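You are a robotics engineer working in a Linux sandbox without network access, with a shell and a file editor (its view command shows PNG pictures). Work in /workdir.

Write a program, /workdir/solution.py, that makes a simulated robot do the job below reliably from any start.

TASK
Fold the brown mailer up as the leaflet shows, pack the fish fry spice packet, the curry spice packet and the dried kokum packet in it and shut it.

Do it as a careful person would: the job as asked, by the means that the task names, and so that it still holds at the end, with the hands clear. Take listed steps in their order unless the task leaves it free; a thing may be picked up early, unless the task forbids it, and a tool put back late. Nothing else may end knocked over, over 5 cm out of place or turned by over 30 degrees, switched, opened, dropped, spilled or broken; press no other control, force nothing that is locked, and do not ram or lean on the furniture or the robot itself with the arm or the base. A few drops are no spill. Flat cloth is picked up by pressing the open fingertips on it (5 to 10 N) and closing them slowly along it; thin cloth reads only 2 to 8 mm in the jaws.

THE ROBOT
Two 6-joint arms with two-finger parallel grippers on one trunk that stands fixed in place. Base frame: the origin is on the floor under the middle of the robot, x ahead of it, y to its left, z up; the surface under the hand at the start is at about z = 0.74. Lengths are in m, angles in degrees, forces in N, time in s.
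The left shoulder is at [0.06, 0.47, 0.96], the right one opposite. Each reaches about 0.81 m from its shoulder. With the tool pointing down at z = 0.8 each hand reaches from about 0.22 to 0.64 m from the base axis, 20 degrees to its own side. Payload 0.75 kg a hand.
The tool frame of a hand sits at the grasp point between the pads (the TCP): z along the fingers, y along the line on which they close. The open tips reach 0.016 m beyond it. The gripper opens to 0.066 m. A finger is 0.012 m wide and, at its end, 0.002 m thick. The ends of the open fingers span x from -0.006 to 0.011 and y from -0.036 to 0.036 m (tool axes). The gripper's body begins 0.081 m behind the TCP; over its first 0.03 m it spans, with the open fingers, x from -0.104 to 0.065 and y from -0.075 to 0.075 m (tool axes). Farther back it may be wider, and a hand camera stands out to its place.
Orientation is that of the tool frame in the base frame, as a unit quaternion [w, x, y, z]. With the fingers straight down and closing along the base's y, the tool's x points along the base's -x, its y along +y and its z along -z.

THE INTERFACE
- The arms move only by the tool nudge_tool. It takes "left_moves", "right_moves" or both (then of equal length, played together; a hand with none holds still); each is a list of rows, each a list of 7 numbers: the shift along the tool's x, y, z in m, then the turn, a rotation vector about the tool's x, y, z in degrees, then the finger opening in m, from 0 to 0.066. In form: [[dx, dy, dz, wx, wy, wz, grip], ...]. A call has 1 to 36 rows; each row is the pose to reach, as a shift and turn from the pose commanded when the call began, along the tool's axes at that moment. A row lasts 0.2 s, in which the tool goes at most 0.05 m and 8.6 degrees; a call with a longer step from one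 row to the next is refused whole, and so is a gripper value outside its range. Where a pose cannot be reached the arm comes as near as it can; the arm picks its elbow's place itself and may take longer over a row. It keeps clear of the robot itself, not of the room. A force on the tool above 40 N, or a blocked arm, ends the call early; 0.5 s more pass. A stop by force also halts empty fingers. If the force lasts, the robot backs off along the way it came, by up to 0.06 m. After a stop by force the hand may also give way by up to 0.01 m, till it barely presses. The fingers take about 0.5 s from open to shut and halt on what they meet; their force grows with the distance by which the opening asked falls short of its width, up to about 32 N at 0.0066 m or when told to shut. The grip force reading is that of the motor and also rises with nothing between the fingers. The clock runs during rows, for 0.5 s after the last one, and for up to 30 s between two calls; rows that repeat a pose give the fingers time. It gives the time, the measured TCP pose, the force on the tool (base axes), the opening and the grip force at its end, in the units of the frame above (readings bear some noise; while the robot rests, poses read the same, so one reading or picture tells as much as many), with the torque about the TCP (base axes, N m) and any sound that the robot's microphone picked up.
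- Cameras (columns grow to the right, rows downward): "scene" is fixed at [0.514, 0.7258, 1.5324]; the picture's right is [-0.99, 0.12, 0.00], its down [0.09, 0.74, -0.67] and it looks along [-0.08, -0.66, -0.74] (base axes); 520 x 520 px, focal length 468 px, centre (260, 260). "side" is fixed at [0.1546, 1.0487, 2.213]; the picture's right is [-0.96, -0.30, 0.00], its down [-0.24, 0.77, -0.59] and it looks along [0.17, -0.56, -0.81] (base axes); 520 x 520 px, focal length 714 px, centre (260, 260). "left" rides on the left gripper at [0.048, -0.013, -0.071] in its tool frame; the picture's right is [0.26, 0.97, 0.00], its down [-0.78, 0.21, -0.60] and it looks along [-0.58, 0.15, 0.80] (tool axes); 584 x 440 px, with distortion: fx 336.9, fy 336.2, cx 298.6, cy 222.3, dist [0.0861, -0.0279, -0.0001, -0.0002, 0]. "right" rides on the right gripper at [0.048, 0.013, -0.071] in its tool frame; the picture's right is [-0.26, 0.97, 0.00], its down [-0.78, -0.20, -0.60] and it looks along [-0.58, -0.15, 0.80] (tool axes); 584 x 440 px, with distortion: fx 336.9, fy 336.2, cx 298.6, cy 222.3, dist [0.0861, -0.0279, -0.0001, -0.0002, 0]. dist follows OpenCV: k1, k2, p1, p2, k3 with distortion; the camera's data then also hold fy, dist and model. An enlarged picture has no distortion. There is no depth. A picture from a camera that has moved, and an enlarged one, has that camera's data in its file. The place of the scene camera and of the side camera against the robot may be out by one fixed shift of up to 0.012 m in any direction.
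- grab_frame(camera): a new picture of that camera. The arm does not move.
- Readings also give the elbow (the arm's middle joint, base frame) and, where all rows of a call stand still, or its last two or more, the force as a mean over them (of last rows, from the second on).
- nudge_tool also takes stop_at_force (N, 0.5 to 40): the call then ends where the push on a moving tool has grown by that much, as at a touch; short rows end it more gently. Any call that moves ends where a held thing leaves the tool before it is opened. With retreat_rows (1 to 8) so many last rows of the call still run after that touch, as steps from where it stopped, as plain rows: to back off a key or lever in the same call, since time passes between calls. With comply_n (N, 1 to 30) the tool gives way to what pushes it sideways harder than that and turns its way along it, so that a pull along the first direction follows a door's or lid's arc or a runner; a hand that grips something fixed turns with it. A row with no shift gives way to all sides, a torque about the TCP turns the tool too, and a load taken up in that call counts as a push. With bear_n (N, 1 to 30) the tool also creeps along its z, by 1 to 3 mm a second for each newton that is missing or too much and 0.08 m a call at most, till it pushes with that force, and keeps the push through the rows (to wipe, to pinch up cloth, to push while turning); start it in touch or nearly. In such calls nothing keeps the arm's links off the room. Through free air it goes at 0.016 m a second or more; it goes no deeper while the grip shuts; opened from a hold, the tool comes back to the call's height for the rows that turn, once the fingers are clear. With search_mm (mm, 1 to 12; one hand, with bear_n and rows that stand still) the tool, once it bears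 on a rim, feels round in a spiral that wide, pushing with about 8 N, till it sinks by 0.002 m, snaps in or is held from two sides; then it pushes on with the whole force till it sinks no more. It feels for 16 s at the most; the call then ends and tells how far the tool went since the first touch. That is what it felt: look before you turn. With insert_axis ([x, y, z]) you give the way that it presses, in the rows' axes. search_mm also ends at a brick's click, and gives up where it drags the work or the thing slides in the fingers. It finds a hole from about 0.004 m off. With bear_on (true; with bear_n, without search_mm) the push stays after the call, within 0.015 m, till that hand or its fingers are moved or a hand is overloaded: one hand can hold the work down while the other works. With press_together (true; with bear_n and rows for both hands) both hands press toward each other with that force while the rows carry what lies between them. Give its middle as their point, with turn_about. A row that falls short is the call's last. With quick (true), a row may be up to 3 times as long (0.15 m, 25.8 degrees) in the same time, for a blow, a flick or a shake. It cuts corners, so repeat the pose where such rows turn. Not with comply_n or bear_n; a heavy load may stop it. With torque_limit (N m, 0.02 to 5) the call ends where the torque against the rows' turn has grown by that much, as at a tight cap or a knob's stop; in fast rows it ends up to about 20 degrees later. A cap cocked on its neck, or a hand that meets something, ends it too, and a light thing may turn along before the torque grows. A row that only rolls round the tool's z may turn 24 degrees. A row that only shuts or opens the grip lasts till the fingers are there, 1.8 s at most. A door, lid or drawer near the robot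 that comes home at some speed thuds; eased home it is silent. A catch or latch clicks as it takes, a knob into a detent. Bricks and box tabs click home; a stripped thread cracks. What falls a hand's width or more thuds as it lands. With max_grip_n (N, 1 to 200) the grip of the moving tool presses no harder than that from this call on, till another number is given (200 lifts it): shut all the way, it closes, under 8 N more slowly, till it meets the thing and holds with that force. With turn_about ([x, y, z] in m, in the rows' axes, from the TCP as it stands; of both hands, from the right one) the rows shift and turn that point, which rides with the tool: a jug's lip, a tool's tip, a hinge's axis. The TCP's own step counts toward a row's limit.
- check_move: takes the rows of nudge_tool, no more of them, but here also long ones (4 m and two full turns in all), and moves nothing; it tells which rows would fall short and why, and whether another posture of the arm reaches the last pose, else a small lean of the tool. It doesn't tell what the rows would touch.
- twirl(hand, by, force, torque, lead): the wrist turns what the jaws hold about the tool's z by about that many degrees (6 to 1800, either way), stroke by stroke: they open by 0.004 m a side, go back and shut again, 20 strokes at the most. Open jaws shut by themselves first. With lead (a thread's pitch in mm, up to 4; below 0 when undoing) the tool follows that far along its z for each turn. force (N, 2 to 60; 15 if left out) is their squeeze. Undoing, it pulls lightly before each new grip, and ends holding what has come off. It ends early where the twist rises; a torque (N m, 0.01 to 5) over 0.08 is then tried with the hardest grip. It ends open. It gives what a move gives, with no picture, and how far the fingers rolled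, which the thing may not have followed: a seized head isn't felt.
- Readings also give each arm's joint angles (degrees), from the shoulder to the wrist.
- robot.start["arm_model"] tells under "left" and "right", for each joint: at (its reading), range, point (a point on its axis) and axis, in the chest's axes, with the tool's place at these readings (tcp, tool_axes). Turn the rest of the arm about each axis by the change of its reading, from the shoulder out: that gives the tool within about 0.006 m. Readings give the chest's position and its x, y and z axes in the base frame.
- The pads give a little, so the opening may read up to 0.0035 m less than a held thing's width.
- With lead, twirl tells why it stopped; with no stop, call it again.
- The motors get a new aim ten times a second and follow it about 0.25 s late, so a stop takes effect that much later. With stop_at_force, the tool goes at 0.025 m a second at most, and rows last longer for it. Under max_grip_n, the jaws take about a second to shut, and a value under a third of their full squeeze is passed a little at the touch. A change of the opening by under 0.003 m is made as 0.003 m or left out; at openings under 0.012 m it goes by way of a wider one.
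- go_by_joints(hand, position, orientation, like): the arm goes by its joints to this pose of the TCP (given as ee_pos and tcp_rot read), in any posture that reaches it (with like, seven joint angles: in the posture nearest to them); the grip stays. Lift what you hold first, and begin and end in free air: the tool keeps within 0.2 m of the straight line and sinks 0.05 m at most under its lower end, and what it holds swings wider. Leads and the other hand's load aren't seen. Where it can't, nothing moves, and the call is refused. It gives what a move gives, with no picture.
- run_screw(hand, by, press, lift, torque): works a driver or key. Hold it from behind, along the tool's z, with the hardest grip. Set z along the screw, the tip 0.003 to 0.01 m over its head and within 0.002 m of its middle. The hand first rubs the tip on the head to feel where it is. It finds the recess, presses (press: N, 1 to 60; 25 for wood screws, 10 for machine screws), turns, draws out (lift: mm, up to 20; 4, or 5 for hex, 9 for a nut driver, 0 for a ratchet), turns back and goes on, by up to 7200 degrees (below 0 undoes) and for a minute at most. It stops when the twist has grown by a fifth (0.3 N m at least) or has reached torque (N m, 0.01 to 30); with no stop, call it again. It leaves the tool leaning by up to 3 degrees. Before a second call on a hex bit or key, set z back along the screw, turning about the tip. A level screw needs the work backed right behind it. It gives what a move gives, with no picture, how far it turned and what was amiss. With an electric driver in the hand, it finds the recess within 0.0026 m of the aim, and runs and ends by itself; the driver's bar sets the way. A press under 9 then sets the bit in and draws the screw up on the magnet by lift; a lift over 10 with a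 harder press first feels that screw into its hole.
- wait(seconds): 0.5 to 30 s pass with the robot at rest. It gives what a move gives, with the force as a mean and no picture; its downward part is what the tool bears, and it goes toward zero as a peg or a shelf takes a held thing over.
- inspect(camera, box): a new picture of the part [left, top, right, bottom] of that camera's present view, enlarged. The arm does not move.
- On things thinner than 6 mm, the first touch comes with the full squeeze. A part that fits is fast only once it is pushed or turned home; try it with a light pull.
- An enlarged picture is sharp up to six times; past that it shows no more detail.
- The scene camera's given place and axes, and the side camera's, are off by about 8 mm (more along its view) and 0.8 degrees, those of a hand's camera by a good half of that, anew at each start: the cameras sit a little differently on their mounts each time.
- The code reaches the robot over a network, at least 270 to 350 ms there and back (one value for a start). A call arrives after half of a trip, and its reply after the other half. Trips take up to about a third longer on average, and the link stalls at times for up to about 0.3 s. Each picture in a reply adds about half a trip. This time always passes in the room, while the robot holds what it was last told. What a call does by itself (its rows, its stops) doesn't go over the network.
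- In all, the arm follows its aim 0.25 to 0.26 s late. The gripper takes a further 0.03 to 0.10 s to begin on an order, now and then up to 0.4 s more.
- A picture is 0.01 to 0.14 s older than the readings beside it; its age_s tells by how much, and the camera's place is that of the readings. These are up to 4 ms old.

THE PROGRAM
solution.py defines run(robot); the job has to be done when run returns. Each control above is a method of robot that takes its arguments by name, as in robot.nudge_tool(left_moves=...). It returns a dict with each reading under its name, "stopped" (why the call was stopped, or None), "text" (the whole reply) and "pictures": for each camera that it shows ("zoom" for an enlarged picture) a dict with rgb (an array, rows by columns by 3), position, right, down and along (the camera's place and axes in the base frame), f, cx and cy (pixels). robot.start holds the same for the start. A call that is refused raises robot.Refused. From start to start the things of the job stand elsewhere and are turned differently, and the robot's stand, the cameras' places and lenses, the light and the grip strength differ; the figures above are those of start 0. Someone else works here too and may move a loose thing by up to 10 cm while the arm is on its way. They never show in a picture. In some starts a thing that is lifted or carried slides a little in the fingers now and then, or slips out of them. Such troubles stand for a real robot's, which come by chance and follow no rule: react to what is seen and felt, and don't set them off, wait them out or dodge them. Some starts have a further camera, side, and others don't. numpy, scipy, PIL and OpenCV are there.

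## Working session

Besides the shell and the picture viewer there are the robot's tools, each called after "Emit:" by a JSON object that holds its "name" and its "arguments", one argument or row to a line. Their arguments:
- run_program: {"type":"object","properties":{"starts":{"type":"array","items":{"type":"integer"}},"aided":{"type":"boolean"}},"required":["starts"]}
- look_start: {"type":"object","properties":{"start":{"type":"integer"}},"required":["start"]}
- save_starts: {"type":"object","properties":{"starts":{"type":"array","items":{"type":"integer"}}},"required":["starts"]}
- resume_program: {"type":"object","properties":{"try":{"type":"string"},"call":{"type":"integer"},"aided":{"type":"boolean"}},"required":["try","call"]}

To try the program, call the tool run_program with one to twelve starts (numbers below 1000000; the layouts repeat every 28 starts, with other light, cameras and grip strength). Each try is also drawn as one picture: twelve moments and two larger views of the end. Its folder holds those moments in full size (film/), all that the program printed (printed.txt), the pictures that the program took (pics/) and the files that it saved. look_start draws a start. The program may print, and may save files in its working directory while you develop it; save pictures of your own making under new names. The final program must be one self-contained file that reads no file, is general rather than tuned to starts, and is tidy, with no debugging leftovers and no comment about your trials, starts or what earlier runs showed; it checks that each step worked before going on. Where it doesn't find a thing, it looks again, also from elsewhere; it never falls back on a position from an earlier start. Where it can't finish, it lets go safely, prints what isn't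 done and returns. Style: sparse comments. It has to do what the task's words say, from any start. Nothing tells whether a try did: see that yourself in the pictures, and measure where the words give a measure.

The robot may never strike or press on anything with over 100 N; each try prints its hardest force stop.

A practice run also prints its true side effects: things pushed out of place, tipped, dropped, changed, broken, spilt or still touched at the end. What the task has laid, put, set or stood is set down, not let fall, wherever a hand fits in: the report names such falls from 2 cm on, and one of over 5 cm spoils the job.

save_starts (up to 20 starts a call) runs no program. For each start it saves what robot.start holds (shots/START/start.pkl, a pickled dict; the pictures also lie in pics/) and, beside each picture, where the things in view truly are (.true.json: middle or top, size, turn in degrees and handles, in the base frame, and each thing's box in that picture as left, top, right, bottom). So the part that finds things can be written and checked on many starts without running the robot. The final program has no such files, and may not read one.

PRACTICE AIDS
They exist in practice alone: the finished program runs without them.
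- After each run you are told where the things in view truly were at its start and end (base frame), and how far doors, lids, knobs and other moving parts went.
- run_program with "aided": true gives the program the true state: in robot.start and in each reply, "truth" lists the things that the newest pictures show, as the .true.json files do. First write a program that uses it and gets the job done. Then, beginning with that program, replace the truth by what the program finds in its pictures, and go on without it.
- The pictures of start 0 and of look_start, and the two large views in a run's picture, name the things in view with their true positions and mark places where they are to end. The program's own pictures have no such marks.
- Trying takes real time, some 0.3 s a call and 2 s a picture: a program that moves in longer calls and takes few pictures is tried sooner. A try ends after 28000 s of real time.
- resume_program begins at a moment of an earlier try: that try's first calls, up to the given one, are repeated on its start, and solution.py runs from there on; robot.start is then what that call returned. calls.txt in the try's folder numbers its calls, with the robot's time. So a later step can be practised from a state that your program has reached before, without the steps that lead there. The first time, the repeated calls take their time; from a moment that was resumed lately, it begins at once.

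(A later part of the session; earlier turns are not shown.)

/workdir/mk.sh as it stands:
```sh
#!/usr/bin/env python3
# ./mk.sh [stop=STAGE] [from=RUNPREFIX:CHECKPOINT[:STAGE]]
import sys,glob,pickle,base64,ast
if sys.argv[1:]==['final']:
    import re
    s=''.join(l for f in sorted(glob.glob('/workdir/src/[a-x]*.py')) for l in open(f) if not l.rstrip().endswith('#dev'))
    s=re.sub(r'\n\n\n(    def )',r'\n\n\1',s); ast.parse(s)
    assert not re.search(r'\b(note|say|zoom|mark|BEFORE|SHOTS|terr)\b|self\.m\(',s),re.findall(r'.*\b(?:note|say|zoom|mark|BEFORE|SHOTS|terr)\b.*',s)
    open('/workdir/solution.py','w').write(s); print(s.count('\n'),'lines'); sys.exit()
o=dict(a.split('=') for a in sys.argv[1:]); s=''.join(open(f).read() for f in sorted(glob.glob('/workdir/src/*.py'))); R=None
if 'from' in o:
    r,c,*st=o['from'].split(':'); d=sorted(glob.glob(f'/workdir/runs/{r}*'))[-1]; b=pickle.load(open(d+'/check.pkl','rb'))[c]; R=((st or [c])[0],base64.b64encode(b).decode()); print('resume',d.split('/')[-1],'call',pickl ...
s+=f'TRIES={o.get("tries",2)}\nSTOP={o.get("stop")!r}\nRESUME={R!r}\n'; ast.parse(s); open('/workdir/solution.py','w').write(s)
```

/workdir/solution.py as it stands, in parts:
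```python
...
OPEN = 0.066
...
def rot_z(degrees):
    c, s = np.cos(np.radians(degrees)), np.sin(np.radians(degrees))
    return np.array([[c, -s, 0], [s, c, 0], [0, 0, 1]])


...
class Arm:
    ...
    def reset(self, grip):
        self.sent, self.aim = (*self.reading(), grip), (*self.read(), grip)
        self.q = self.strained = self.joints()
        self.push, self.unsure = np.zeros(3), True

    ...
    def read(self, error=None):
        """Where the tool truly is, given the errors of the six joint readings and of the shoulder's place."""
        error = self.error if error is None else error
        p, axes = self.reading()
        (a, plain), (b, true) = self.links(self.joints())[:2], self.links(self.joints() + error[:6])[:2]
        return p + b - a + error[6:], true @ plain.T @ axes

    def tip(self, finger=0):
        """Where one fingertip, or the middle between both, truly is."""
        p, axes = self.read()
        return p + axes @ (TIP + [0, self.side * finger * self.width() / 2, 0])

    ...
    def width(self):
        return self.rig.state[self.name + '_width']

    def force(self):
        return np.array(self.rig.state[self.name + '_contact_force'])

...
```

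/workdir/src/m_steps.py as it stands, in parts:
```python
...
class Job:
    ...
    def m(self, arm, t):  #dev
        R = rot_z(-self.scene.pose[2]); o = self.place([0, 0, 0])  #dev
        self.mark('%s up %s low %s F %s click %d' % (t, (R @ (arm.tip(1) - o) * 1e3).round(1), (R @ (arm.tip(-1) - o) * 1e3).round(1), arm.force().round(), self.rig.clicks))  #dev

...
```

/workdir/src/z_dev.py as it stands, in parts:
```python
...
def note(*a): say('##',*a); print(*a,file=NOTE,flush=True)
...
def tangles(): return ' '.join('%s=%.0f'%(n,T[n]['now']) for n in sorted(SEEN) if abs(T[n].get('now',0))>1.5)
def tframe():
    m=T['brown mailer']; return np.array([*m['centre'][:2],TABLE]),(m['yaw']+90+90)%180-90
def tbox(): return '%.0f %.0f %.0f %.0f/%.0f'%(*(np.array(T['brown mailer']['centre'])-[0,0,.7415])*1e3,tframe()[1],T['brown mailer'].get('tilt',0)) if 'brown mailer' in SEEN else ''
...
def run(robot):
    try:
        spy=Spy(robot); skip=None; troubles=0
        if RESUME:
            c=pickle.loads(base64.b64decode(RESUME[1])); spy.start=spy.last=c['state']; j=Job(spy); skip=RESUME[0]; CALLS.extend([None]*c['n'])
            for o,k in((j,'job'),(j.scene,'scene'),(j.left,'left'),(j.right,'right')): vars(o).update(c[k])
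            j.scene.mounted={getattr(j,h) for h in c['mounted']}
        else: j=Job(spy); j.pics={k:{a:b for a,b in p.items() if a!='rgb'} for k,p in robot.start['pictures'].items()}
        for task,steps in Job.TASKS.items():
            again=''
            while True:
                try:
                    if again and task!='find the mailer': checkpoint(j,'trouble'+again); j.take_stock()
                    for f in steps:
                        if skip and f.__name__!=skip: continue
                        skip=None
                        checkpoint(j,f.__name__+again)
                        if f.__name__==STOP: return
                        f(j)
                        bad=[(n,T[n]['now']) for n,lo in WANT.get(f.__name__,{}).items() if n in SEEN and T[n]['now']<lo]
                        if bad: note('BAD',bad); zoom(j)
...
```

View /workdir/runs/096_start152/film.png

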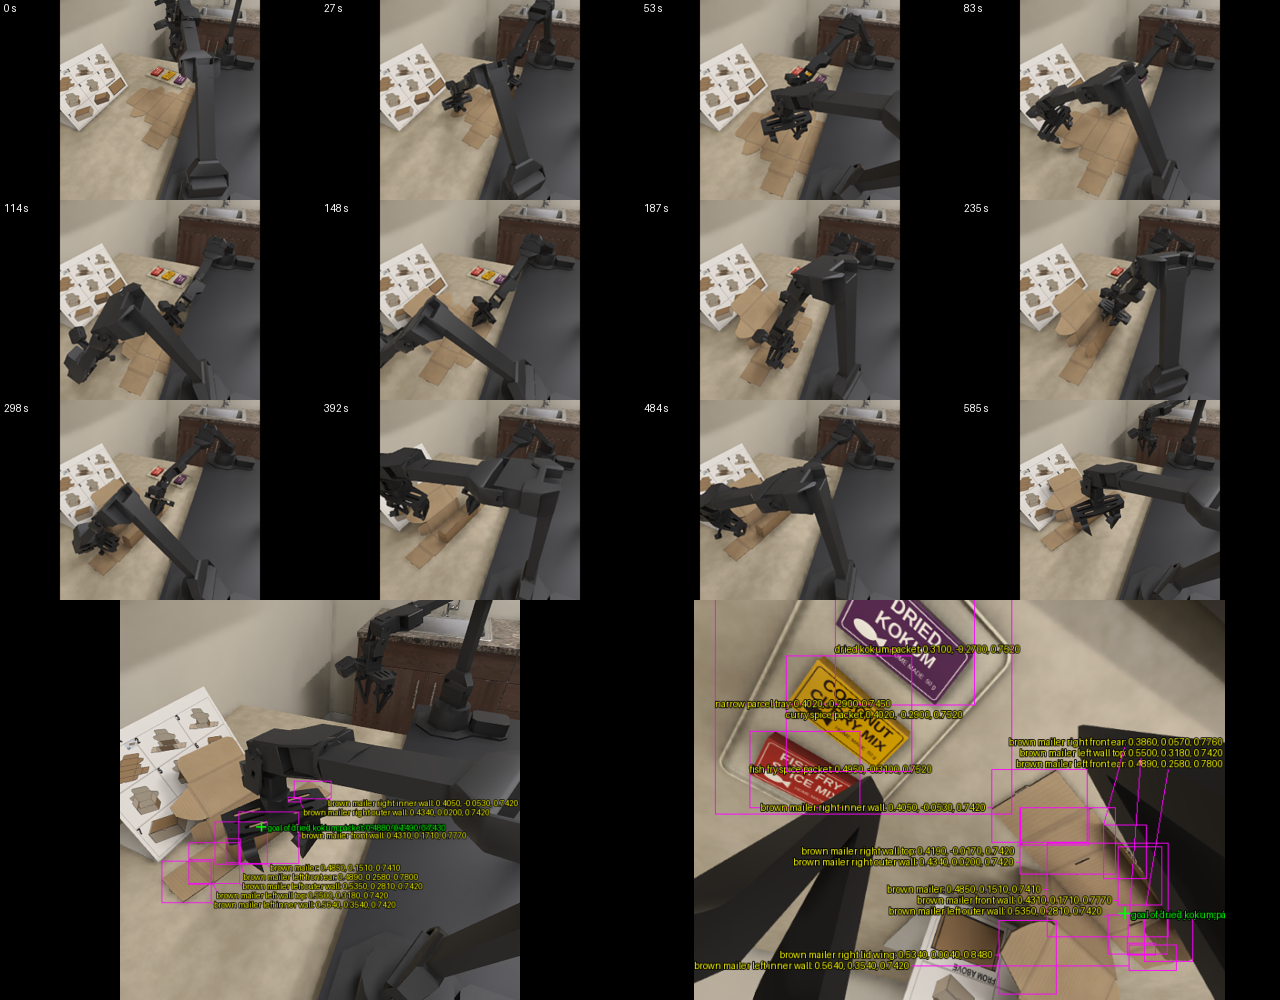

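```bash
cd /workdir && cp solution.py old/final_096.py && ls runs/096_start152 | head -20; wc -l runs/096_start152/calls.txt; sed -n 1,3p runs/096_start152/calls.txt | cut -c1-250; ls runs/096_start152/pics | wc -l; ./mk.sh tries=4
```

```text
calls.txt
film
film.png
pics
printed.txt
solution.py
285 runs/096_start152/calls.txt
1 1.6 s go_by_joints
2 4.2 s go_by_joints
3 4.5 s grab_frame
102
```

```bash
cd /workdir && ls runs/096_start152/pics | grep png | tr '\n' ' '; echo; awk '$1>=105 && $1<=185' runs/096_start152/calls.txt | awk '{printf "%s:%s:%s ", $1,$2,substr($4,1,2)}'; echo; ls runs/096_start152/film; ls runs/096_start156/pics | grep png | tail -22 | tr '\n' ' '
```

```text
000_left.png 000_right.png 000_scene.png 000_side.png 003_left.png 006_left.png 008_left.png 012_right.png 015_right.png 033_left.png 040_left.png 051_left.png 061_left.png 067_left.png 081_left.png 091_left.png 097_left.png 111_left.png 117_left.png 127_left.png 137_left.png 142_left.png 153_left.png 157_left.png 163_left.png 169_left.png 176_left.png 183_left.png 190_left.png 199_left.png 201_left.png 206_left.png 213_left.png 220_left.png 226_left.png 235_left.png 237_left.png 243_left.png 249_left.png 256_left.png 262_left.png 271_left.png 273_left.png 280_left.png 286_left.png 294_left.png 300_left.png 309_left.png 311_left.png 316_left.png 324_left.png 
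105:208.9:nu 106:210.8:nu 107:212.0:nu 108:213.5:nu 109:216.2:nu 110:216.5:gr 111:219.0:nu 112:220.1:nu 113:221.6:nu 114:222.0:gr 115:224.3:nu 116:226.0:nu 117:227.2:nu 118:235.4:nu 119:242.8:nu 120:243.9:nu 121:247.2:nu 122:249.3:nu 123:249.6:gr 124:253.1:nu 125:254.8:nu 126:256.0:nu 127:256.3:gr 128:258.5:nu 129:259.8:nu 130:261.9:nu 131:263.0:nu 132:263.4:gr 133:265.6:nu 134:269.8:nu 135:271.8:nu 136:274.3:nu 137:276.2:nu 138:276.5:gr 139:278.8:nu 140:283.0:nu 141:285.0:nu 142:287.5:nu 143:289.2:nu 144:289.6:gr 145:293.4:nu 146:297.6:nu 147:299.7:nu 148:302.2:nu 149:303.8:nu 150:304.1:gr 151:307.7:nu 152:311.9:nu 153:314.0:nu 154:316.4:nu 155:318.1:nu 156:318.4:gr 157:321.7:nu 158:324.0:nu 159:325.7:nu 160:328.0:nu 161:330.0:nu 162:332.5:nu 163:334.4:nu 164:334.7:gr 165:337.2:nu 166:337.5:gr 167:340.8:nu 168:342.1:nu 169:344.4:nu 170:345.5:nu 171:345.8:gr 172:348.2:nu 173:352.3:nu 174:354.4:nu 175:356.8:nu 176:358.5:nu 177:358.9:gr 178:362.2:nu 179:366.0:nu 180:368.0:nu 181:370.5:nu 182:372.2:nu 183:372.6:gr 184:375.9:nu 185:380.1:nu 
00_0s.png
01_27s.png
02_53s.png
03_83s.png
04_114s.png
05_148s.png
06_187s.png
07_235s.png
08_298s.png
09_392s.png
10_484s.png
11_585s.png
258_left.png 264_right.png 283_right.png 287_right.png 289_right.png 295_left.png 306_right.png 309_right.png 315_left.png 325_right.png 328_right.png 334_left.png 344_right.png 349_left.png 360_left.png 370_left.png 383_left.png 389_left.png 408_left.png 421_left.png 433_left.png 446_left.png 
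```

Emit:
{"name": "run_program", "arguments": {
  "starts": [152,156],
  "aided": true
}}

```text
start 152: the program ran to its end; ended at 696 s after 352 calls; force stops 0; side effects: none; picture: runs/097_start152/film.png
truly, at the start (base frame, m): brown mailer middle [0.257, 0.034, 0.741], turned -101.0 degrees; fish fry spice packet middle [0.495, -0.31, 0.752], turned 81.0 degrees; brown mailer inside top [0.261, 0.033, 0.743], turned -101.0 degrees; curry spice packet middle [0.402, -0.29, 0.752], turned 74.0 degrees; dried kokum packet middle [0.309, -0.271, 0.752], turned 80.0 degrees; brown mailer back wall middle [0.344, 0.016, 0.741], turned to -0.0 degrees (shut 90.0, open 0.0); brown mailer right back ear middle [0.318, -0.104, 0.741], turned to 0.0 degrees (shut 90.0, open 0.0); narrow parcel tray middle [0.402, -0.29, 0.745], turned 78.0 degrees; brown mailer right outer wall middle [0.23, -0.104, 0.741], turned to -0.0 degrees (shut 90.0, open 0.0); brown mailer front wall middle [0.171, 0.051, 0.741], turned to -0.0 degrees (shut 90.0, open 0.0); brown mailer right front ear middle [0.148, -0.07, 0.741], turned to -0.0 degrees (shut 90.0, open 0.0); brown mailer lid middle [0.428, -0.001, 0.741], turned to -0.0 degrees (shut 90.0, open 0.0); brown mailer right wall top middle [0.222, -0.143, 0.741], turned to 0.0 degrees (shut 90.0, open 0.0); brown mailer right lid wing middle [0.404, -0.117, 0.741], turned to 0.0 degrees (shut 90.0, open 0.0); brown mailer left back ear middle [0.366, 0.137, 0.741], turned to 0.0 degrees (shut 90.0, open 0.0); brown mailer left outer wall middle [0.285, 0.171, 0.741], turned to -0.0 degrees (shut 90.0, open 0.0)
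truly, at the end (base frame, m): brown mailer middle [0.306, 0.118, 0.741], turned -86.0 degrees; fish fry spice packet middle [0.309, 0.125, 0.751], turned 94.0 degrees; brown mailer inside top [0.31, 0.118, 0.743], turned -86.0 degrees; curry spice packet middle [0.308, 0.116, 0.767], turned 94.0 degrees; dried kokum packet middle [0.309, 0.119, 0.783], turned 94.0 degrees; brown mailer left wall top middle [0.299, 0.218, 0.814], turned to 92.1 degrees (shut 90.0, open 0.0); brown mailer left outer wall middle [0.299, 0.221, 0.778], turned to 89.6 degrees (shut 90.0, open 0.0); brown mailer left lid wing middle [0.302, 0.208, 0.786], turned to 92.7 degrees (shut 90.0, open 0.0); brown mailer left inner wall middle [0.3, 0.214, 0.779], turned to 87.3 degrees (shut 90.0, open 0.0); brown mailer left front ear middle [0.27, 0.216, 0.777], turned to 89.5 degrees (shut 90.0, open 0.0); brown mailer left back ear middle [0.327, 0.22, 0.776], turned to 89.5 degrees (shut 90.0, open 0.0); narrow parcel tray middle [0.403, -0.29, 0.745], turned 78.0 degrees; brown mailer right wall top middle [0.313, 0.018, 0.814], turned to 93.4 degrees (shut 90.0, open 0.0); brown mailer lid middle [0.307, 0.118, 0.812], turned to 91.4 degrees (shut 90.0, open 0.0); brown mailer right outer wall middle [0.313, 0.014, 0.778], turned to 89.6 degrees (shut 90.0, open 0.0); brown mailer right front ear middle [0.284, 0.016, 0.777], turned to 89.5 degrees (shut 90.0, open 0.0)
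truly, parts that move: brown mailer back wall turns from 90 (shut) to 0 (open) degrees: -0 at the start, -0 to 151.3 on the way, 91 at the end; brown mailer right back ear turns from 90 (shut) to 0 (open) degrees: 0 at the start, -44.8 to 172 on the way, 89.5 at the end; brown mailer right outer wall turns from 90 (shut) to 0 (open) degrees: -0 at the start, -0.4 to 90.3 on the way, 89.6 at the end; brown mailer front wall turns from 90 (shut) to 0 (open) degrees: -0 at the start, -0 to 138.9 on the way, 89.3 at the end; brown mailer right front ear turns from 90 (shut) to 0 (open) degrees: -0 at the start, -7.8 to 172 on the way, 89.5 at the end; brown mailer lid turns from 90 (shut) to 0 (open) degrees: -0 at the start, -62.4 to 91.5 on the way, 91.4 at the end; brown mailer right wall top turns from 90 (shut) to 0 (open) degrees: 0 at the start, -0.2 to 99 on the way, 93.4 at the end; brown mailer right lid wing turns from 90 (shut) to 0 (open) degrees: 0 at the start, -0.6 to 172 on the way, 93.3 at the end

start 156: the program ran to its end; ended at 768 s after 379 calls; force stops 0; side effects: none; picture: runs/097_start156/film.png
truly, at the start (base frame, m): brown mailer middle [0.308, 0.189, 0.741], turned -127.0 degrees; fish fry spice packet middle [0.586, -0.201, 0.752], turned 140.0 degrees; brown mailer inside top [0.311, 0.187, 0.743], turned -127.0 degrees; curry spice packet middle [0.521, -0.27, 0.752], turned 133.0 degrees; dried kokum packet middle [0.456, -0.339, 0.752], turned 139.0 degrees; brown mailer back wall middle [0.379, 0.136, 0.741], turned to -0.0 degrees (shut 90.0, open 0.0); brown mailer right back ear middle [0.304, 0.039, 0.741], turned to 0.0 degrees (shut 90.0, open 0.0); brown mailer right outer wall middle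 [0.224, 0.077, 0.741], turned to -0.0 degrees (shut 90.0, open 0.0); brown mailer lid middle [0.448, 0.085, 0.741], turned to -0.0 degrees (shut 90.0, open 0.0); brown mailer right lid wing middle [0.376, -0.01, 0.741], turned to 0.0 degrees (shut 90.0, open 0.0); brown mailer right wall top middle [0.2, 0.045, 0.741], turned to -0.0 degrees (shut 90.0, open 0.0); brown mailer front wall middle [0.238, 0.242, 0.741], turned to -0.0 degrees (shut 90.0, open 0.0); brown mailer right front ear middle [0.165, 0.143, 0.741], turned to -0.0 degrees (shut 90.0, open 0.0); brown mailer left back ear middle [0.451, 0.236, 0.741], turned to 0.0 degrees (shut 90.0, open 0.0); brown mailer right inner wall middle [0.177, 0.014, 0.741], turned to -0.0 degrees (shut 90.0, open 0.0); brown mailer tuck flap middle [0.514, 0.035, 0.741], turned to -0.0 degrees (shut 90.0, open 0.0)
truly, at the end (base frame, m): brown mailer middle [0.325, 0.12, 0.741], turned -88.0 degrees; fish fry spice packet middle [0.327, 0.119, 0.751], turned 92.0 degrees; brown mailer inside top [0.329, 0.12, 0.743], turned -88.0 degrees; curry spice packet middle [0.326, 0.117, 0.767], turned 91.0 degrees; dried kokum packet middle [0.323, 0.117, 0.783], turned 92.0 degrees; brown mailer left wall top middle [0.323, 0.22, 0.814], turned to 91.4 degrees (shut 90.0, open 0.0); brown mailer left outer wall middle [0.323, 0.223, 0.778], turned to 89.6 degrees (shut 90.0, open 0.0); brown mailer left lid wing middle [0.325, 0.21, 0.786], turned to 93.4 degrees (shut 90.0, open 0.0); brown mailer left front ear middle [0.294, 0.219, 0.777], turned to 89.5 degrees (shut 90.0, open 0.0); brown mailer left inner wall middle [0.323, 0.216, 0.779], turned to 88.0 degrees (shut 90.0, open 0.0); brown mailer left back ear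 middle [0.351, 0.221, 0.776], turned to 89.5 degrees (shut 90.0, open 0.0); brown mailer right wall top middle [0.328, 0.02, 0.814], turned to 93.6 degrees (shut 90.0, open 0.0); brown mailer right outer wall middle [0.328, 0.016, 0.778], turned to 89.6 degrees (shut 90.0, open 0.0); brown mailer right front ear middle [0.299, 0.019, 0.777], turned to 89.5 degrees (shut 90.0, open 0.0); brown mailer lid middle [0.326, 0.12, 0.812], turned to 91.4 degrees (shut 90.0, open 0.0); brown mailer right inner wall middle [0.328, 0.024, 0.778], turned to 85.8 degrees (shut 90.0, open 0.0)
truly, parts that move: brown mailer back wall turns from 90 (shut) to 0 (open) degrees: -0 at the start, -0.1 to 151.3 on the way, 91 at the end; brown mailer right back ear turns from 90 (shut) to 0 (open) degrees: 0 at the start, -45 to 172 on the way, 89.5 at the end; brown mailer right outer wall turns from 90 (shut) to 0 (open) degrees: -0 at the start, -0.3 to 90.3 on the way, 89.6 at the end; brown mailer lid turns from 90 (shut) to 0 (open) degrees: -0 at the start, -61.8 to 91.5 on the way, 91.4 at the end; brown mailer right lid wing turns from 90 (shut) to 0 (open) degrees: 0 at the start, -2.4 to 172 on the way, 93.3 at the end; brown mailer right wall top turns from 90 (shut) to 0 (open) degrees: -0 at the start, -0.1 to 99.1 on the way, 93.6 at the end; brown mailer front wall turns from 90 (shut) to 0 (open) degrees: -0 at the start, -0 to 135.4 on the way, 89.3 at the end; brown mailer right front ear turns from 90 (shut) to 0 (open) degrees: -0 at the start, -1.6 to 172 on the way, 89.5 at the end
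```

```bash
cd /workdir && cat > tools/mont.py <<'EOF'
import sys,glob,cv2,numpy as np
d=sys.argv[1]; lo,hi=map(int,sys.argv[2:4]); cols=int(sys.argv[4]) if len(sys.argv)>4 else 4; sc=float(sys.argv[5]) if len(sys.argv)>5 else .6
allf=[f for f in sorted(glob.glob(d+'/pics/*.png')) if not f.split('/')[-1].startswith('000')]
gr=[l.split() for l in open(d+'/calls.txt') if 'grab_frame' in l or 'inspect' in l]
ims=[]
for f,g in zip(allf,gr):
    if lo<=int(g[0])<=hi:
        im=cv2.resize(cv2.imread(f),(int(584*sc),int(440*sc)),interpolation=cv2.INTER_AREA); cv2.putText(im,f'{g[0]} {g[1]}s {f.split("/")[-1][:-4]}',(4,16),0,.5,(0,255,255),1); ims.append(im)
while len(ims)%cols: ims.append(ims[0]*0)
cv2.imwrite('/workdir/pics/m.png',np.vstack([np.hstack(ims[i:i+cols]) for i in range(0,len(ims),cols)])); print(len(allf),len(gr),len(ims))
EOF
python3 tools/mont.py runs/096_start152 50 170 4 0.6
```

```text
47 47 20
```

View /workdir/pics/m.png

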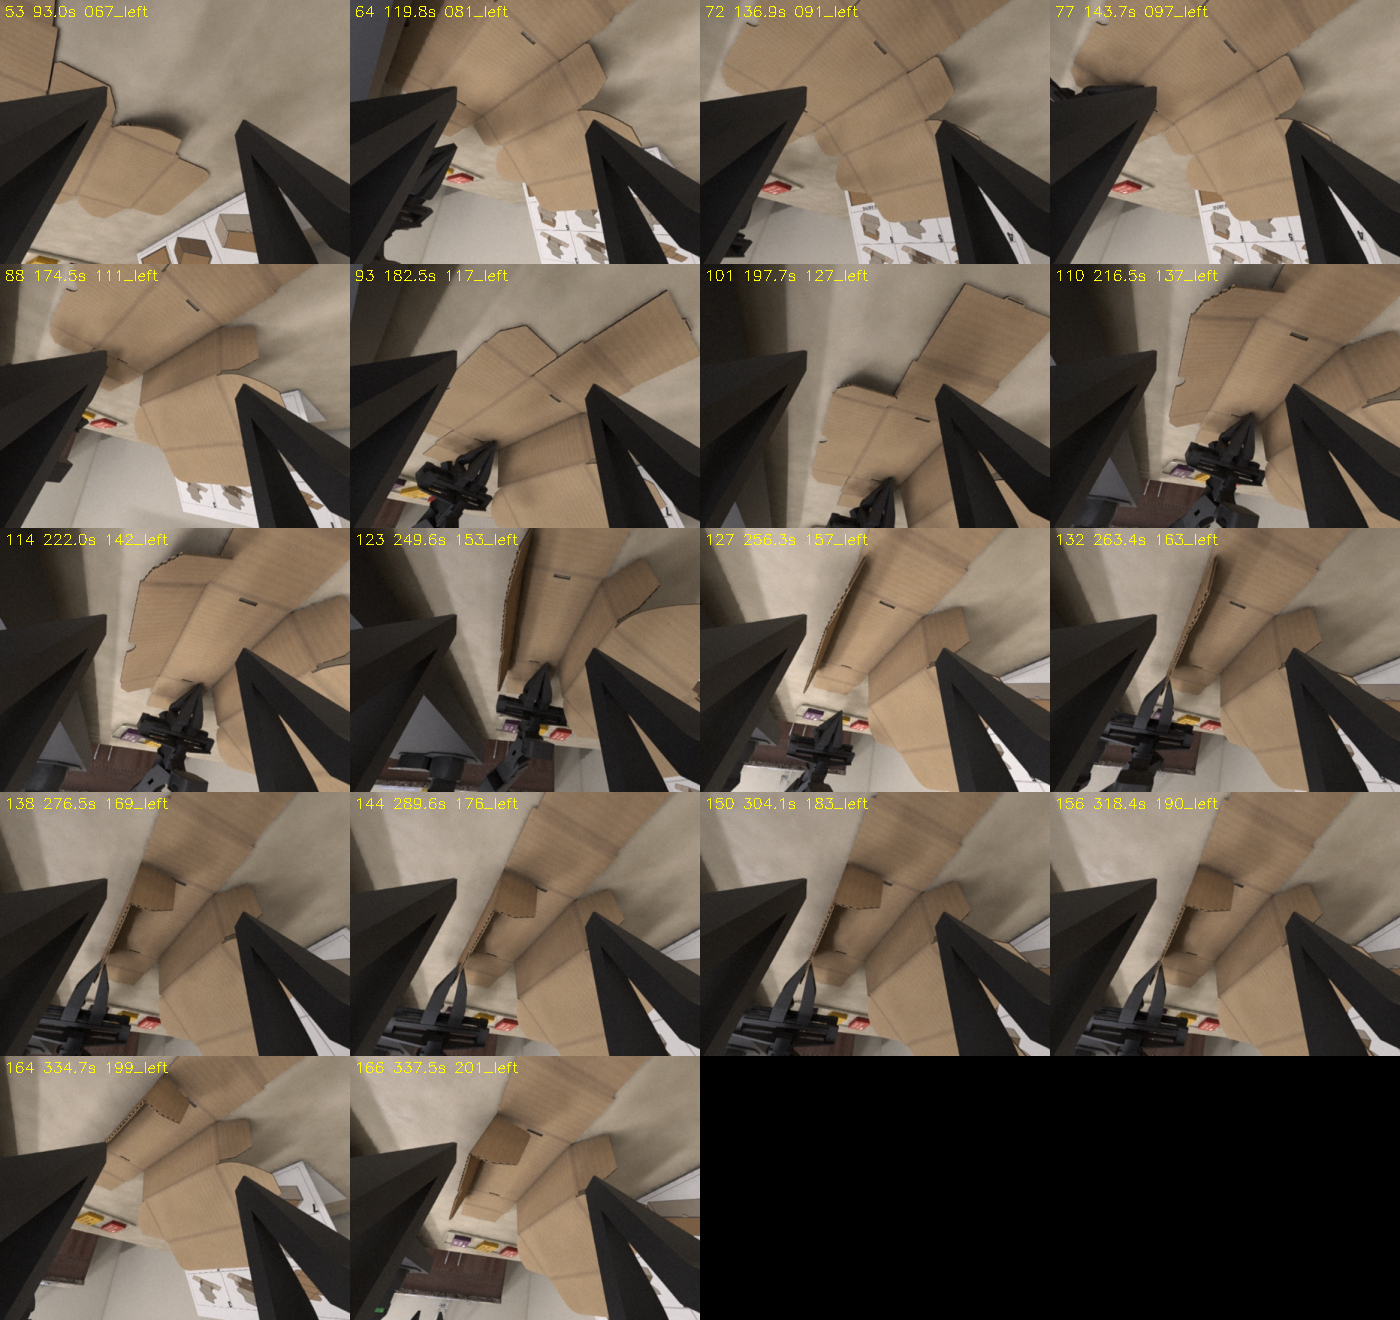

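```bash
cd /workdir && python3 tools/mont.py runs/096_start152 171 290 6 0.4 && cp pics/m.png pics/m1.png; python3 tools/mont.py runs/096_start156 290 410 4 0.55; tail -112 runs/096_start156/calls.txt | awk '{printf "%s:%s:%s ", $1,$2,substr($4,1,2)}'
```

```text
47 47 24
55 55 12
294:595.9:nu 295:598.4:nu 296:600.1:nu 297:601.6:nu 298:601.9:gr 299:605.2:nu 300:606.7:nu 301:608.2:nu 302:610.8:nu 303:611.2:gr 304:616.0:nu 305:618.0:nu 306:619.7:nu 307:627.7:nu 308:630.4:nu 309:633.3:nu 310:634.5:nu 311:636.0:nu 312:639.1:nu 313:639.5:gr 314:642.4:nu 315:645.9:nu 316:647.7:nu 317:649.2:nu 318:650.6:nu 319:652.0:nu 320:653.2:nu 321:654.5:nu 322:656.1:nu 323:656.5:gr 324:659.1:nu 325:663.5:nu 326:665.5:nu 327:668.2:nu 328:669.6:nu 329:671.9:nu 330:673.6:nu 331:676.0:nu 332:678.2:nu 333:680.3:nu 334:681.7:nu 335:682.1:gr 336:685.4:nu 337:687.2:nu 338:688.6:nu 339:690.2:nu 340:692.1:nu 341:692.4:gr 342:696.4:nu 343:700.6:nu 344:702.7:nu 345:705.5:nu 346:707.4:nu 347:709.1:nu 348:713.0:nu 349:714.4:nu 350:715.9:nu 351:717.4:nu 352:718.9:nu 353:721.3:nu 354:722.8:nu 355:725.2:nu 356:727.7:nu 357:729.3:nu 358:730.9:nu 359:731.3:gr 360:735.4:nu 361:736.8:nu 362:738.3:nu 363:739.7:nu 364:741.0:nu 365:742.4:nu 366:744.0:nu 367:746.5:nu 368:748.9:nu 369:750.2:nu 370:751.7:nu 371:752.1:gr 372:756.2:nu 373:757.7:nu 374:759.3:nu 375:760.7:nu 376:762.0:nu 377:763.4:nu 378:764.8:nu 379:767.3:nu 380:769.8:nu 381:771.1:nu 382:772.6:nu 383:773.0:gr 384:777.0:nu 385:778.5:nu 386:779.9:nu 387:781.4:nu 388:782.6:nu 389:784.1:nu 390:785.6:nu 391:788.1:nu 392:790.5:nu 393:791.8:nu 394:793.3:nu 395:793.7:gr 396:797.8:nu 397:799.3:nu 398:800.8:nu 399:802.2:nu 400:803.6:nu 401:805.1:nu 402:806.5:nu 403:809.0:nu 404:811.6:nu 405:812.8:nu 
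```

View /workdir/pics/m1.png

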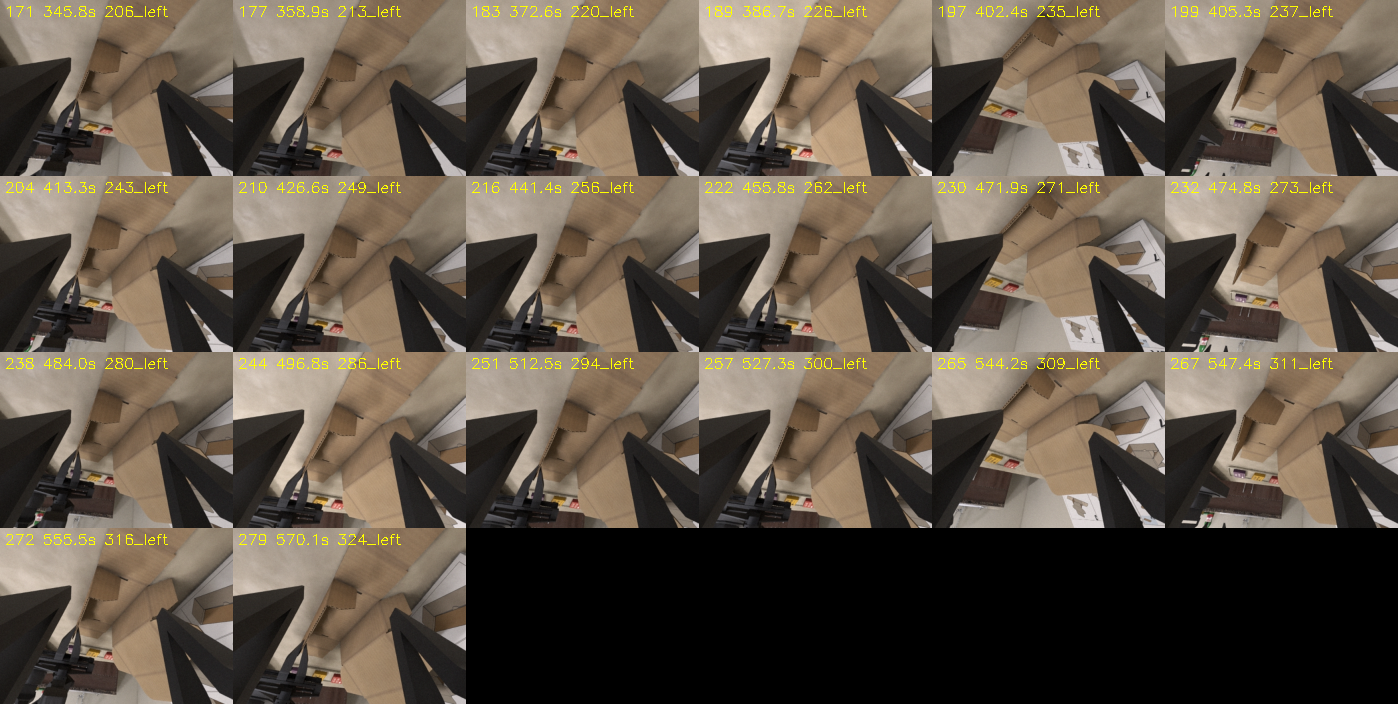

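View /workdir/pics/m.png

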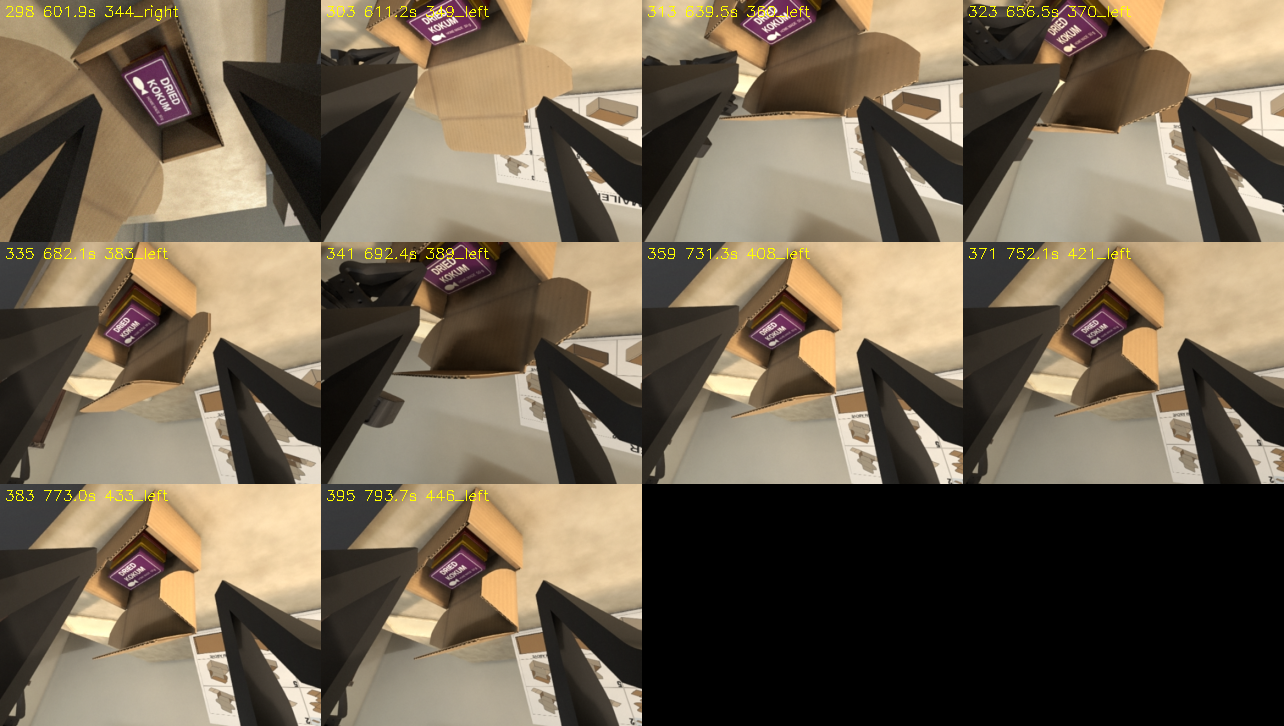

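```bash
cd /workdir && cat tools/dry.py; cat tools/c.py; cat src/b_model.py
```

```text
import sys,pickle,json,glob,os,numpy as np
sys.path.insert(0,'/workdir/tools')
from b import *
class Fake:
    class Refused(Exception): pass
    def __init__(s,n):
        s.start=pickle.load(open(f'/workdir/shots/{n}/start.pkl','rb'))
        s.T={t['name']:t for f in glob.glob(f'/workdir/shots/{n}/pics/*.true.json') for t in json.load(open(f))['things']}
        s.c={h:(np.array(s.start[h+'_ee_pos']),quatR(s.start[h+'_tcp_rot'])) for h in SIDE}; s.w={h:.066 for h in SIDE}; s.n=0; s.t=0; s.job=None
    def rep(s):
        r=dict(s.start); s.n+=1; r['stopped']=None; r['clock']=s.t; r['heard']='click'
        for h in SIDE:
            a=getattr(s.job,h); p,R,w=a.aim; x,y,z,k=Rot.from_matrix(R).as_quat()
            r[h+'_ee_pos']=list(p); r[h+'_tcp_rot']=[k,x,y,z]; r[h+'_width']=max(w,.055 if getattr(s,'packing',0) else .008 if any(x.name in('drag_home','take_wall') for x in __import__('traceback').extract_stack()) else .0055); r[h+'_joint angles']=list(np.insert(a.q,2,0))
        return r
    def nudge_tool(s,left_moves=None,right_moves=None,**k):
        m=left_moves or right_moves; s.t+=len(m)*.2+.85; assert len(m)<=36
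        return s.rep()
    def go_by_joints(s,hand,**k):
        s.t+=2; a=getattr(s.job,hand); a.aim=(*a.links(a.q)[:2],a.aim[2]); return s.rep()
    def wait(s,seconds): s.t+=seconds; return s.rep()
    def grab_frame(s,camera): s.t+=.5; return {'pictures':{camera:s.start['pictures'][camera]}}
    def inspect(s,camera,box): return s.grab_frame(camera)
def dry(n,hook=None):
    os.makedirs('/tmp/dry',exist_ok=True); os.chdir('/tmp/dry'); f=Fake(n); G={}
    exec(compile(open('/workdir/solution.py').read(),'solution.py','exec'),G); G['RESUME']=None; G['TRIES']=0
    init=G['Job'].__init__
    def i2(s,r): init(s,r); f.job=s
    G['Job'].__init__=i2
    def look(s,arm,shift=0,turn=0,**k):
        f.t+=.8
        if not hasattr(f,'found'): f.found=1; m=f.T['brown mailer']; s.expect_pose((*m['centre'][:2],(m['yaw']+180)%180-90))
        s.cov*=1e-4
        for a,v in k.items():
            if a in s.CREASES: s.expect(1,**{a:v[-1]})
        if 'rout' in f.job.folded and 'rin' in s.locked and s.angles['tuck']<20: s.expect(1,lid=-33,rwing=-10,lwing=-3)
        return True
    def packet(s,name,height,may_lean=False):
        f.packing=len(f.job.packed)<2 or height<.76
        if height>.7525 or abs(height-.751)<1e-4: return np.array([*f.job.place((0,0,.02)),90,0,0]),float(f.job.right.aim[0][1]>0 and getattr(f,'laid',0)>len(f.job.packed))
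        t=[v for a,v in f.T.items() if a.startswith(name)][0]; return np.array([*t['centre'],t['yaw'],0,0]),1
    G['Scene'].packet=packet; G['Scene'].snap=lambda s,a:None; G['WANT']={}
    pull=G['Job'].pull
    def pull2(s,spot):
        G['note']('detour PULL',spot.round(3)); pull(s,spot); t=min((v for a,v in f.T.items() if 'packet' in a),key=lambda v:np.linalg.norm(v['centre']-spot[:3])); t['centre']=[*s.right.aim[0][:2],.752]
    G['Job'].pull=pull2; lay=G['Job'].lay
    def lay2(s,*a): lay(s,*a); f.laid=getattr(f,'laid',0)+1
    G['Job'].lay=lay2
    G['Scene'].look=look; G['print']=lambda *a,**k:print(*a,**k) if 'file' in k else None
    import model; from scipy.spatial import cKDTree
    W={}; play=G['Rig'].play
    def body(a,pose,h=.012):
        p,R,w=pose; C=model.cloud(w,a.name,h)[0]; X=p+C@R.T; q=ik(a.name,p,R)
        if q is None: return X,X
        e,wr=fk(a.name,q)[2:]; return X,np.linspace(e,wr,12)
    def play2(rig,moves,**k):
        st=[l for l in open('notes.txt') if '>>' in l][-1].split()[-1]; ln=[x.lineno for x in __import__('traceback').extract_stack() if x.name==st]
        for a,(s0,rows) in moves.items():
            o=rig.left if a is rig.right else rig.right
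            for i in list(range(0,len(rows),2))+[len(rows)-1]:
                X,F=body(a,rows[i]); Y,H=body(o,moves[o][1][min(i,len(moves[o][1])-1)] if o in moves else o.aim)
                d={'platform':np.maximum(X[:,0]-.175,X[:,2]-.83).min()-.005,'hands':min(cKDTree(Y).query(X)[0].min(),cKDTree(H).query(X)[0].min()-.03,cKDTree(Y).query(F)[0].min()-.03)-.012}
                for n,v in d.items():
                    if v<0: key=(st,*ln,a.name[0],n); W[key]=min(W.get(key,0),round(v*1e3))
        play(rig,moves,**k)
    if len(sys.argv)<4: G['Rig'].play=play2
    if hook: hook(G,f)
    G['run'](f); t=open('notes.txt').read()
    L=[l.strip() for l in open('log.txt') if l.startswith('LEAN')]; D=[l.strip()[:50] for l in open('notes.txt') if l.startswith(('detour','glance 0.'))]
    if D: print(n,D)
    return f,(t[t.find('FAILED'):].strip() if 'FAILED' in t else '')+(f' {len(L)}x '+max(L,key=lambda l:float(l.split()[2])) if L else '')+(f' {W}' if W else '')
if __name__=='__main__':
    K=set()
    for n in (range(28) if sys.argv[1]=='all' else map(int,sys.argv[1:])):
        f,e=dry(n)
        k=e[e.find("[('"):][:60] if 'FAILED' in e else e[4:16]
        if e and k not in K or sys.argv[1]!='all' or n==0: K.add(k); print(n,f.n,'calls %.0f s'%f.t,e)
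# clearances of designed poses, in the mailer's frame
exec(open('/workdir/tools/v.py').read())
import model as Mo, b as Bb
from scipy.spatial import cKDTree
def job(pose):
    j=Job(Replay(pickle.load(open('/workdir/shots/0/start.pkl','rb')))); j.scene.x[30:33]=pose; return j
def local(j,pose): R=rot_z(-j.scene.pose[2]); return R@(pose[0]-j.place([0,0,0])),R@pose[1],pose[2]
def cl(j,arm,pose,A,skip=.012,lim=12,other=None):
    p,R,w=local(j,pose); d=Mo.clear(p,R,w,A,arm.name,skip); q=arm.solve(*pose[:2]); X=pose[0]+Mo.cloud(w,arm.name)[0]@pose[1].T
    d['plat']=np.maximum(X[:,0]-.175,X[:,2]-.83).min()
    if other: o=j.left if arm is j.right else j.right; d['hand']=cKDTree(other[0]+Mo.cloud(other[2],o.name)[0]@other[1].T).query(X)[0].min()-.005
    return ' '.join('%s=%.0f'%(n,v*1e3) for n,v in d.items() if v*1e3<lim)+' | '+('NO IK' if q is None else ' '.join('%.0f'%x for x in q[2:]))


# ---------------------------------------------------------------- the mailer's shape

def die_cut():
    """Panels of the flat blank: parent, a point on the crease, its axis, outline.

    The frame's origin is the middle of the base; x runs from front to back, y to the left.
    """
    def rect(x0, x1, y0, y1):
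        return [(x0, y0), (x1, y0), (x1, y1), (x0, y1)]

    panels = {
        'base': (None, None, None, rect(-0.0515, 0.0515, -0.103, 0.103)),
        'front': ('base', (-0.0515, 0), (0, 1), rect(-0.125, -0.0515, -0.1, 0.1)),
        'back': ('base', (0.0515, 0), (0, -1), rect(0.0515, 0.125, -0.1, 0.1)),
        'lid': ('back', (0.125, 0), (0, -1), rect(0.125, 0.224, -0.0924, 0.0924)),
        'tuck': ('lid', (0.224, 0), (0, -1), [(0.224, -0.088), (0.272, -0.088), (0.286, -0.082), (0.292, -0.068),
                                              (0.292, 0.068), (0.286, 0.082), (0.272, 0.088), (0.224, 0.088)]),
    }
    ear = [(0.0545, 0.1), (0.1225, 0.1), (0.1225, 0.12), (0.105, 0.148), (0.0545, 0.148)]
    for n, s in (('l', 1), ('r', -1)):
        for name, parent, outline in (
                ('fe', 'front', [(-x, y) for x, y in ear]),
                ('be', 'back', ear),
                ('out', 'base', rect(-0.053, 0.053, 0.1032, 0.1763)),
                ('top', n + 'out', rect(-0.049, 0.049, 0.1763, 0.1833)),
                ('in', n + 'top', [(-0.049, 0.1833), (0.049, 0.1833), (0.0465, 0.2555), (-0.0465, 0.2555)]),
                ('wing', 'lid', [(0.127, 0.0924), (0.217, 0.0924), (0.194, 0.156), (0.17, 0.155), (0.143, 0.126)])):
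            panels[n + name] = (parent, (0, s * outline[0][1]), (s, 0), [(x, s * y) for x, y in outline])
    return panels


PANELS = die_cut()
HALF = 0.0015
SLOT = 0.0972


def frames(angles):
    """Turn and shift of each panel, for crease angles in degrees."""
    result = {'base': (np.eye(3), UP * HALF)}
    for name, (parent, point, axis, _) in PANELS.items():
        if parent:
            axes, shift = result[parent]
            turn, point = rot(np.radians(angles.get(name, 0)) * np.array([*axis, 0])), np.array([*point, 0])
            result[name] = (axes @ turn, shift + axes @ (point - turn @ point))
    return result


def on(angles, name, x, y, z=0.0):
    """Where a point of the flat blank gets to."""
    axes, shift = frames(angles)[name]
    return axes @ [x, y, z] + shift
```

```bash
cd /workdir && for d in runs/09[457]_*; do echo -n "${d:5} "; awk '/>> hold_front/{f=1} />> left_side/{f=0} f' $d/notes.txt | grep -m2 'look l' | tail -1 | grep -o ' \(-\?[0-9]* -\?[0-9]* -\?[0-9]*\.[0-9]\|back\|lbe\|rbe\|lid\)[^ ]*' | tr '\n' ' '; awk '/>> right_ears/{f=1} />> right_flap/{f=0} f' $d/notes.txt | grep 'look r' | head -3 | tail -1| grep -o ' rbe[^ ]*' | tr '\n' ' '; grep -c 'flap pinched' $d/notes.txt; done
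```

```text
094_start100  -2 -3 -0.6  back=77(77)  lid=-30  lbe=-17  rbe=-21(-21)  rbe=-20 6
094_start108  -2 -0 -0.2  back=80(79)  lid=-30  lbe=7?  rbe=-24(-25)?  rbe=-24 6
094_start117  -1 3 1.3  back=77(77)  lid=-30  lbe=-19  rbe=-17(-19)  rbe=-20 7
094_start121  -5 2 0.2  back=78(77)  lid=-32  lbe=-18  rbe=-23(-23)?  rbe=-22 6
094_start123  1 1 -0.5  back=79(79)  lid=-32  lbe=-28  rbe=-23(-28)?  rbe=-22 8
094_start124  10 0 0.2  back=76(75)  lid=-30  lbe=-17  rbe=-15(-14)  rbe=-11 6
094_start125  -4 1 0.3  back=76(76)  lid=-28  lbe=-12  rbe=-13(-13)  rbe=-11 6
094_start126  5 -1 -0.7  back=78(78)  lid=-31  lbe=-18  rbe=-22(-22)?  rbe=-21 6
094_start127  -4 4 0.7  back=80(80)  lid=-33  lbe=-5?  rbe=-31(-31)?  rbe=-26 7
094_start130  1 -6 -0.0  back=79(78)  lid=-32  lbe=-23  rbe=-25(-25)?  rbe=-25 6
094_start135  3 -0 0.2  back=81(80)  lid=-32  lbe=-29  rbe=-25(-30)?  rbe=-29 6
094_start6  -4 -2 -0.4  back=76(75)  lid=-30  lbe=-20  rbe=-19(-18)  rbe=-15 6
095_start137  -3 5 0.1  back=77(76)  lid=-33  lbe=-17  rbe=-19(-20)  rbe=-18 6
095_start138  -1 -1 -0.3  back=80(79)  lid=-32  lbe=-25  rbe=-23(-28)?  rbe=-23 6
095_start139  2 -8 -0.2  back=80(79)  lid=-32  lbe=-28  rbe=-26(-29)?  rbe=-24 6
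095_start140  0 0 0.1  back=78(77)  lid=-31  lbe=-18  rbe=-21(-21)  rbe=-19 6
095_start141  3 -3 0.1  back=78(78)  lid=-31  lbe=-22  rbe=-22(-25)?  rbe=-22 6
095_start142  4 -0 0.4  back=79(78)  lid=-31  lbe=-17  rbe=-21(-22)  rbe=-21 6
095_start143  -1 -1 0.8  back=80(79)  lid=-32  lbe=16?  rbe=-27(-27)?  rbe=-27 6
095_start144  5 -1 -0.6  back=78(77)  lid=-32  lbe=-17  rbe=-22(-23)?  rbe=-20 6
095_start145  0 5 0.6  back=79(78)  lid=-32  lbe=-23  rbe=-26(-26)?  rbe=-26 6
095_start146  -4 -3 -0.0  back=76(76)  lid=-31  lbe=-16  rbe=-21(-21)  rbe=-19 6
095_start147  5 0 -0.1  back=79(78)  lid=-32  lbe=-19  rbe=-23(-23)?  rbe=-23 6
095_start148  9 -6 -0.2  back=77(77)  lid=-30  lbe=-19  rbe=-20(-22)  rbe=-19 6
097_start152  12 0 -0.0  back=79(78)  lid=-32  lbe=-18  rbe=-19(-23)  rbe=-20 6
097_start156  -3 -9 -0.3  back=77(77)  lid=-32  lbe=-18  rbe=-23(-22)  rbe=-22 6
```

```bash
cd /workdir && python3 - <<'EOF'
s=open('src/z_dev.py').read()
s=s.replace("""            j.scene.mounted={getattr(j,h) for h in c['mounted']}
""","""            j.scene.mounted={getattr(j,h) for h in c['mounted']}
            if GRAFT:
                j.rig.state=spy.last=robot.start
                for a in (j.left,j.right):
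                    w=a.width(); a.reset(0.0 if w<.012 else min(OPEN,w)); cc,yy=tframe(); note('tip',a.name,(rot_z(-yy)@(a.tip()-cc)*1e3).round(),'F',a.force().round(),'w',w)
                note('truth',tbox(),tangles()); print(open('notes.txt').read()); exec(GRAFT)
""")
open('src/z_dev.py','w').write(s)
s=open('mk.sh').read()
s=s.replace("o=dict(a.split('=') for","o=dict(a.split('=',1) for").replace("""RESUME={R!r}\\n'""","""RESUME={R!r}\\nGRAFT={o.get("graft")!r}\\n'""")
open('mk.sh','w').write(s)
EOF
./mk.sh from=097_start156:left_wing stop=left_wing graft=pass; tail -4 solution.py | cut -c1-100
```

```text
resume 097_start156 call 330
TRIES=2
STOP='left_wing'
RESUME=('left_wing', 'gASVU2AAAAAAAAB9lCiMAW6UTUoBjANqb2KUfZQojAVzcG90c5R9lIwGcGFja2VklF2UKIwIZmlzaC
GRAFT='pass'
```

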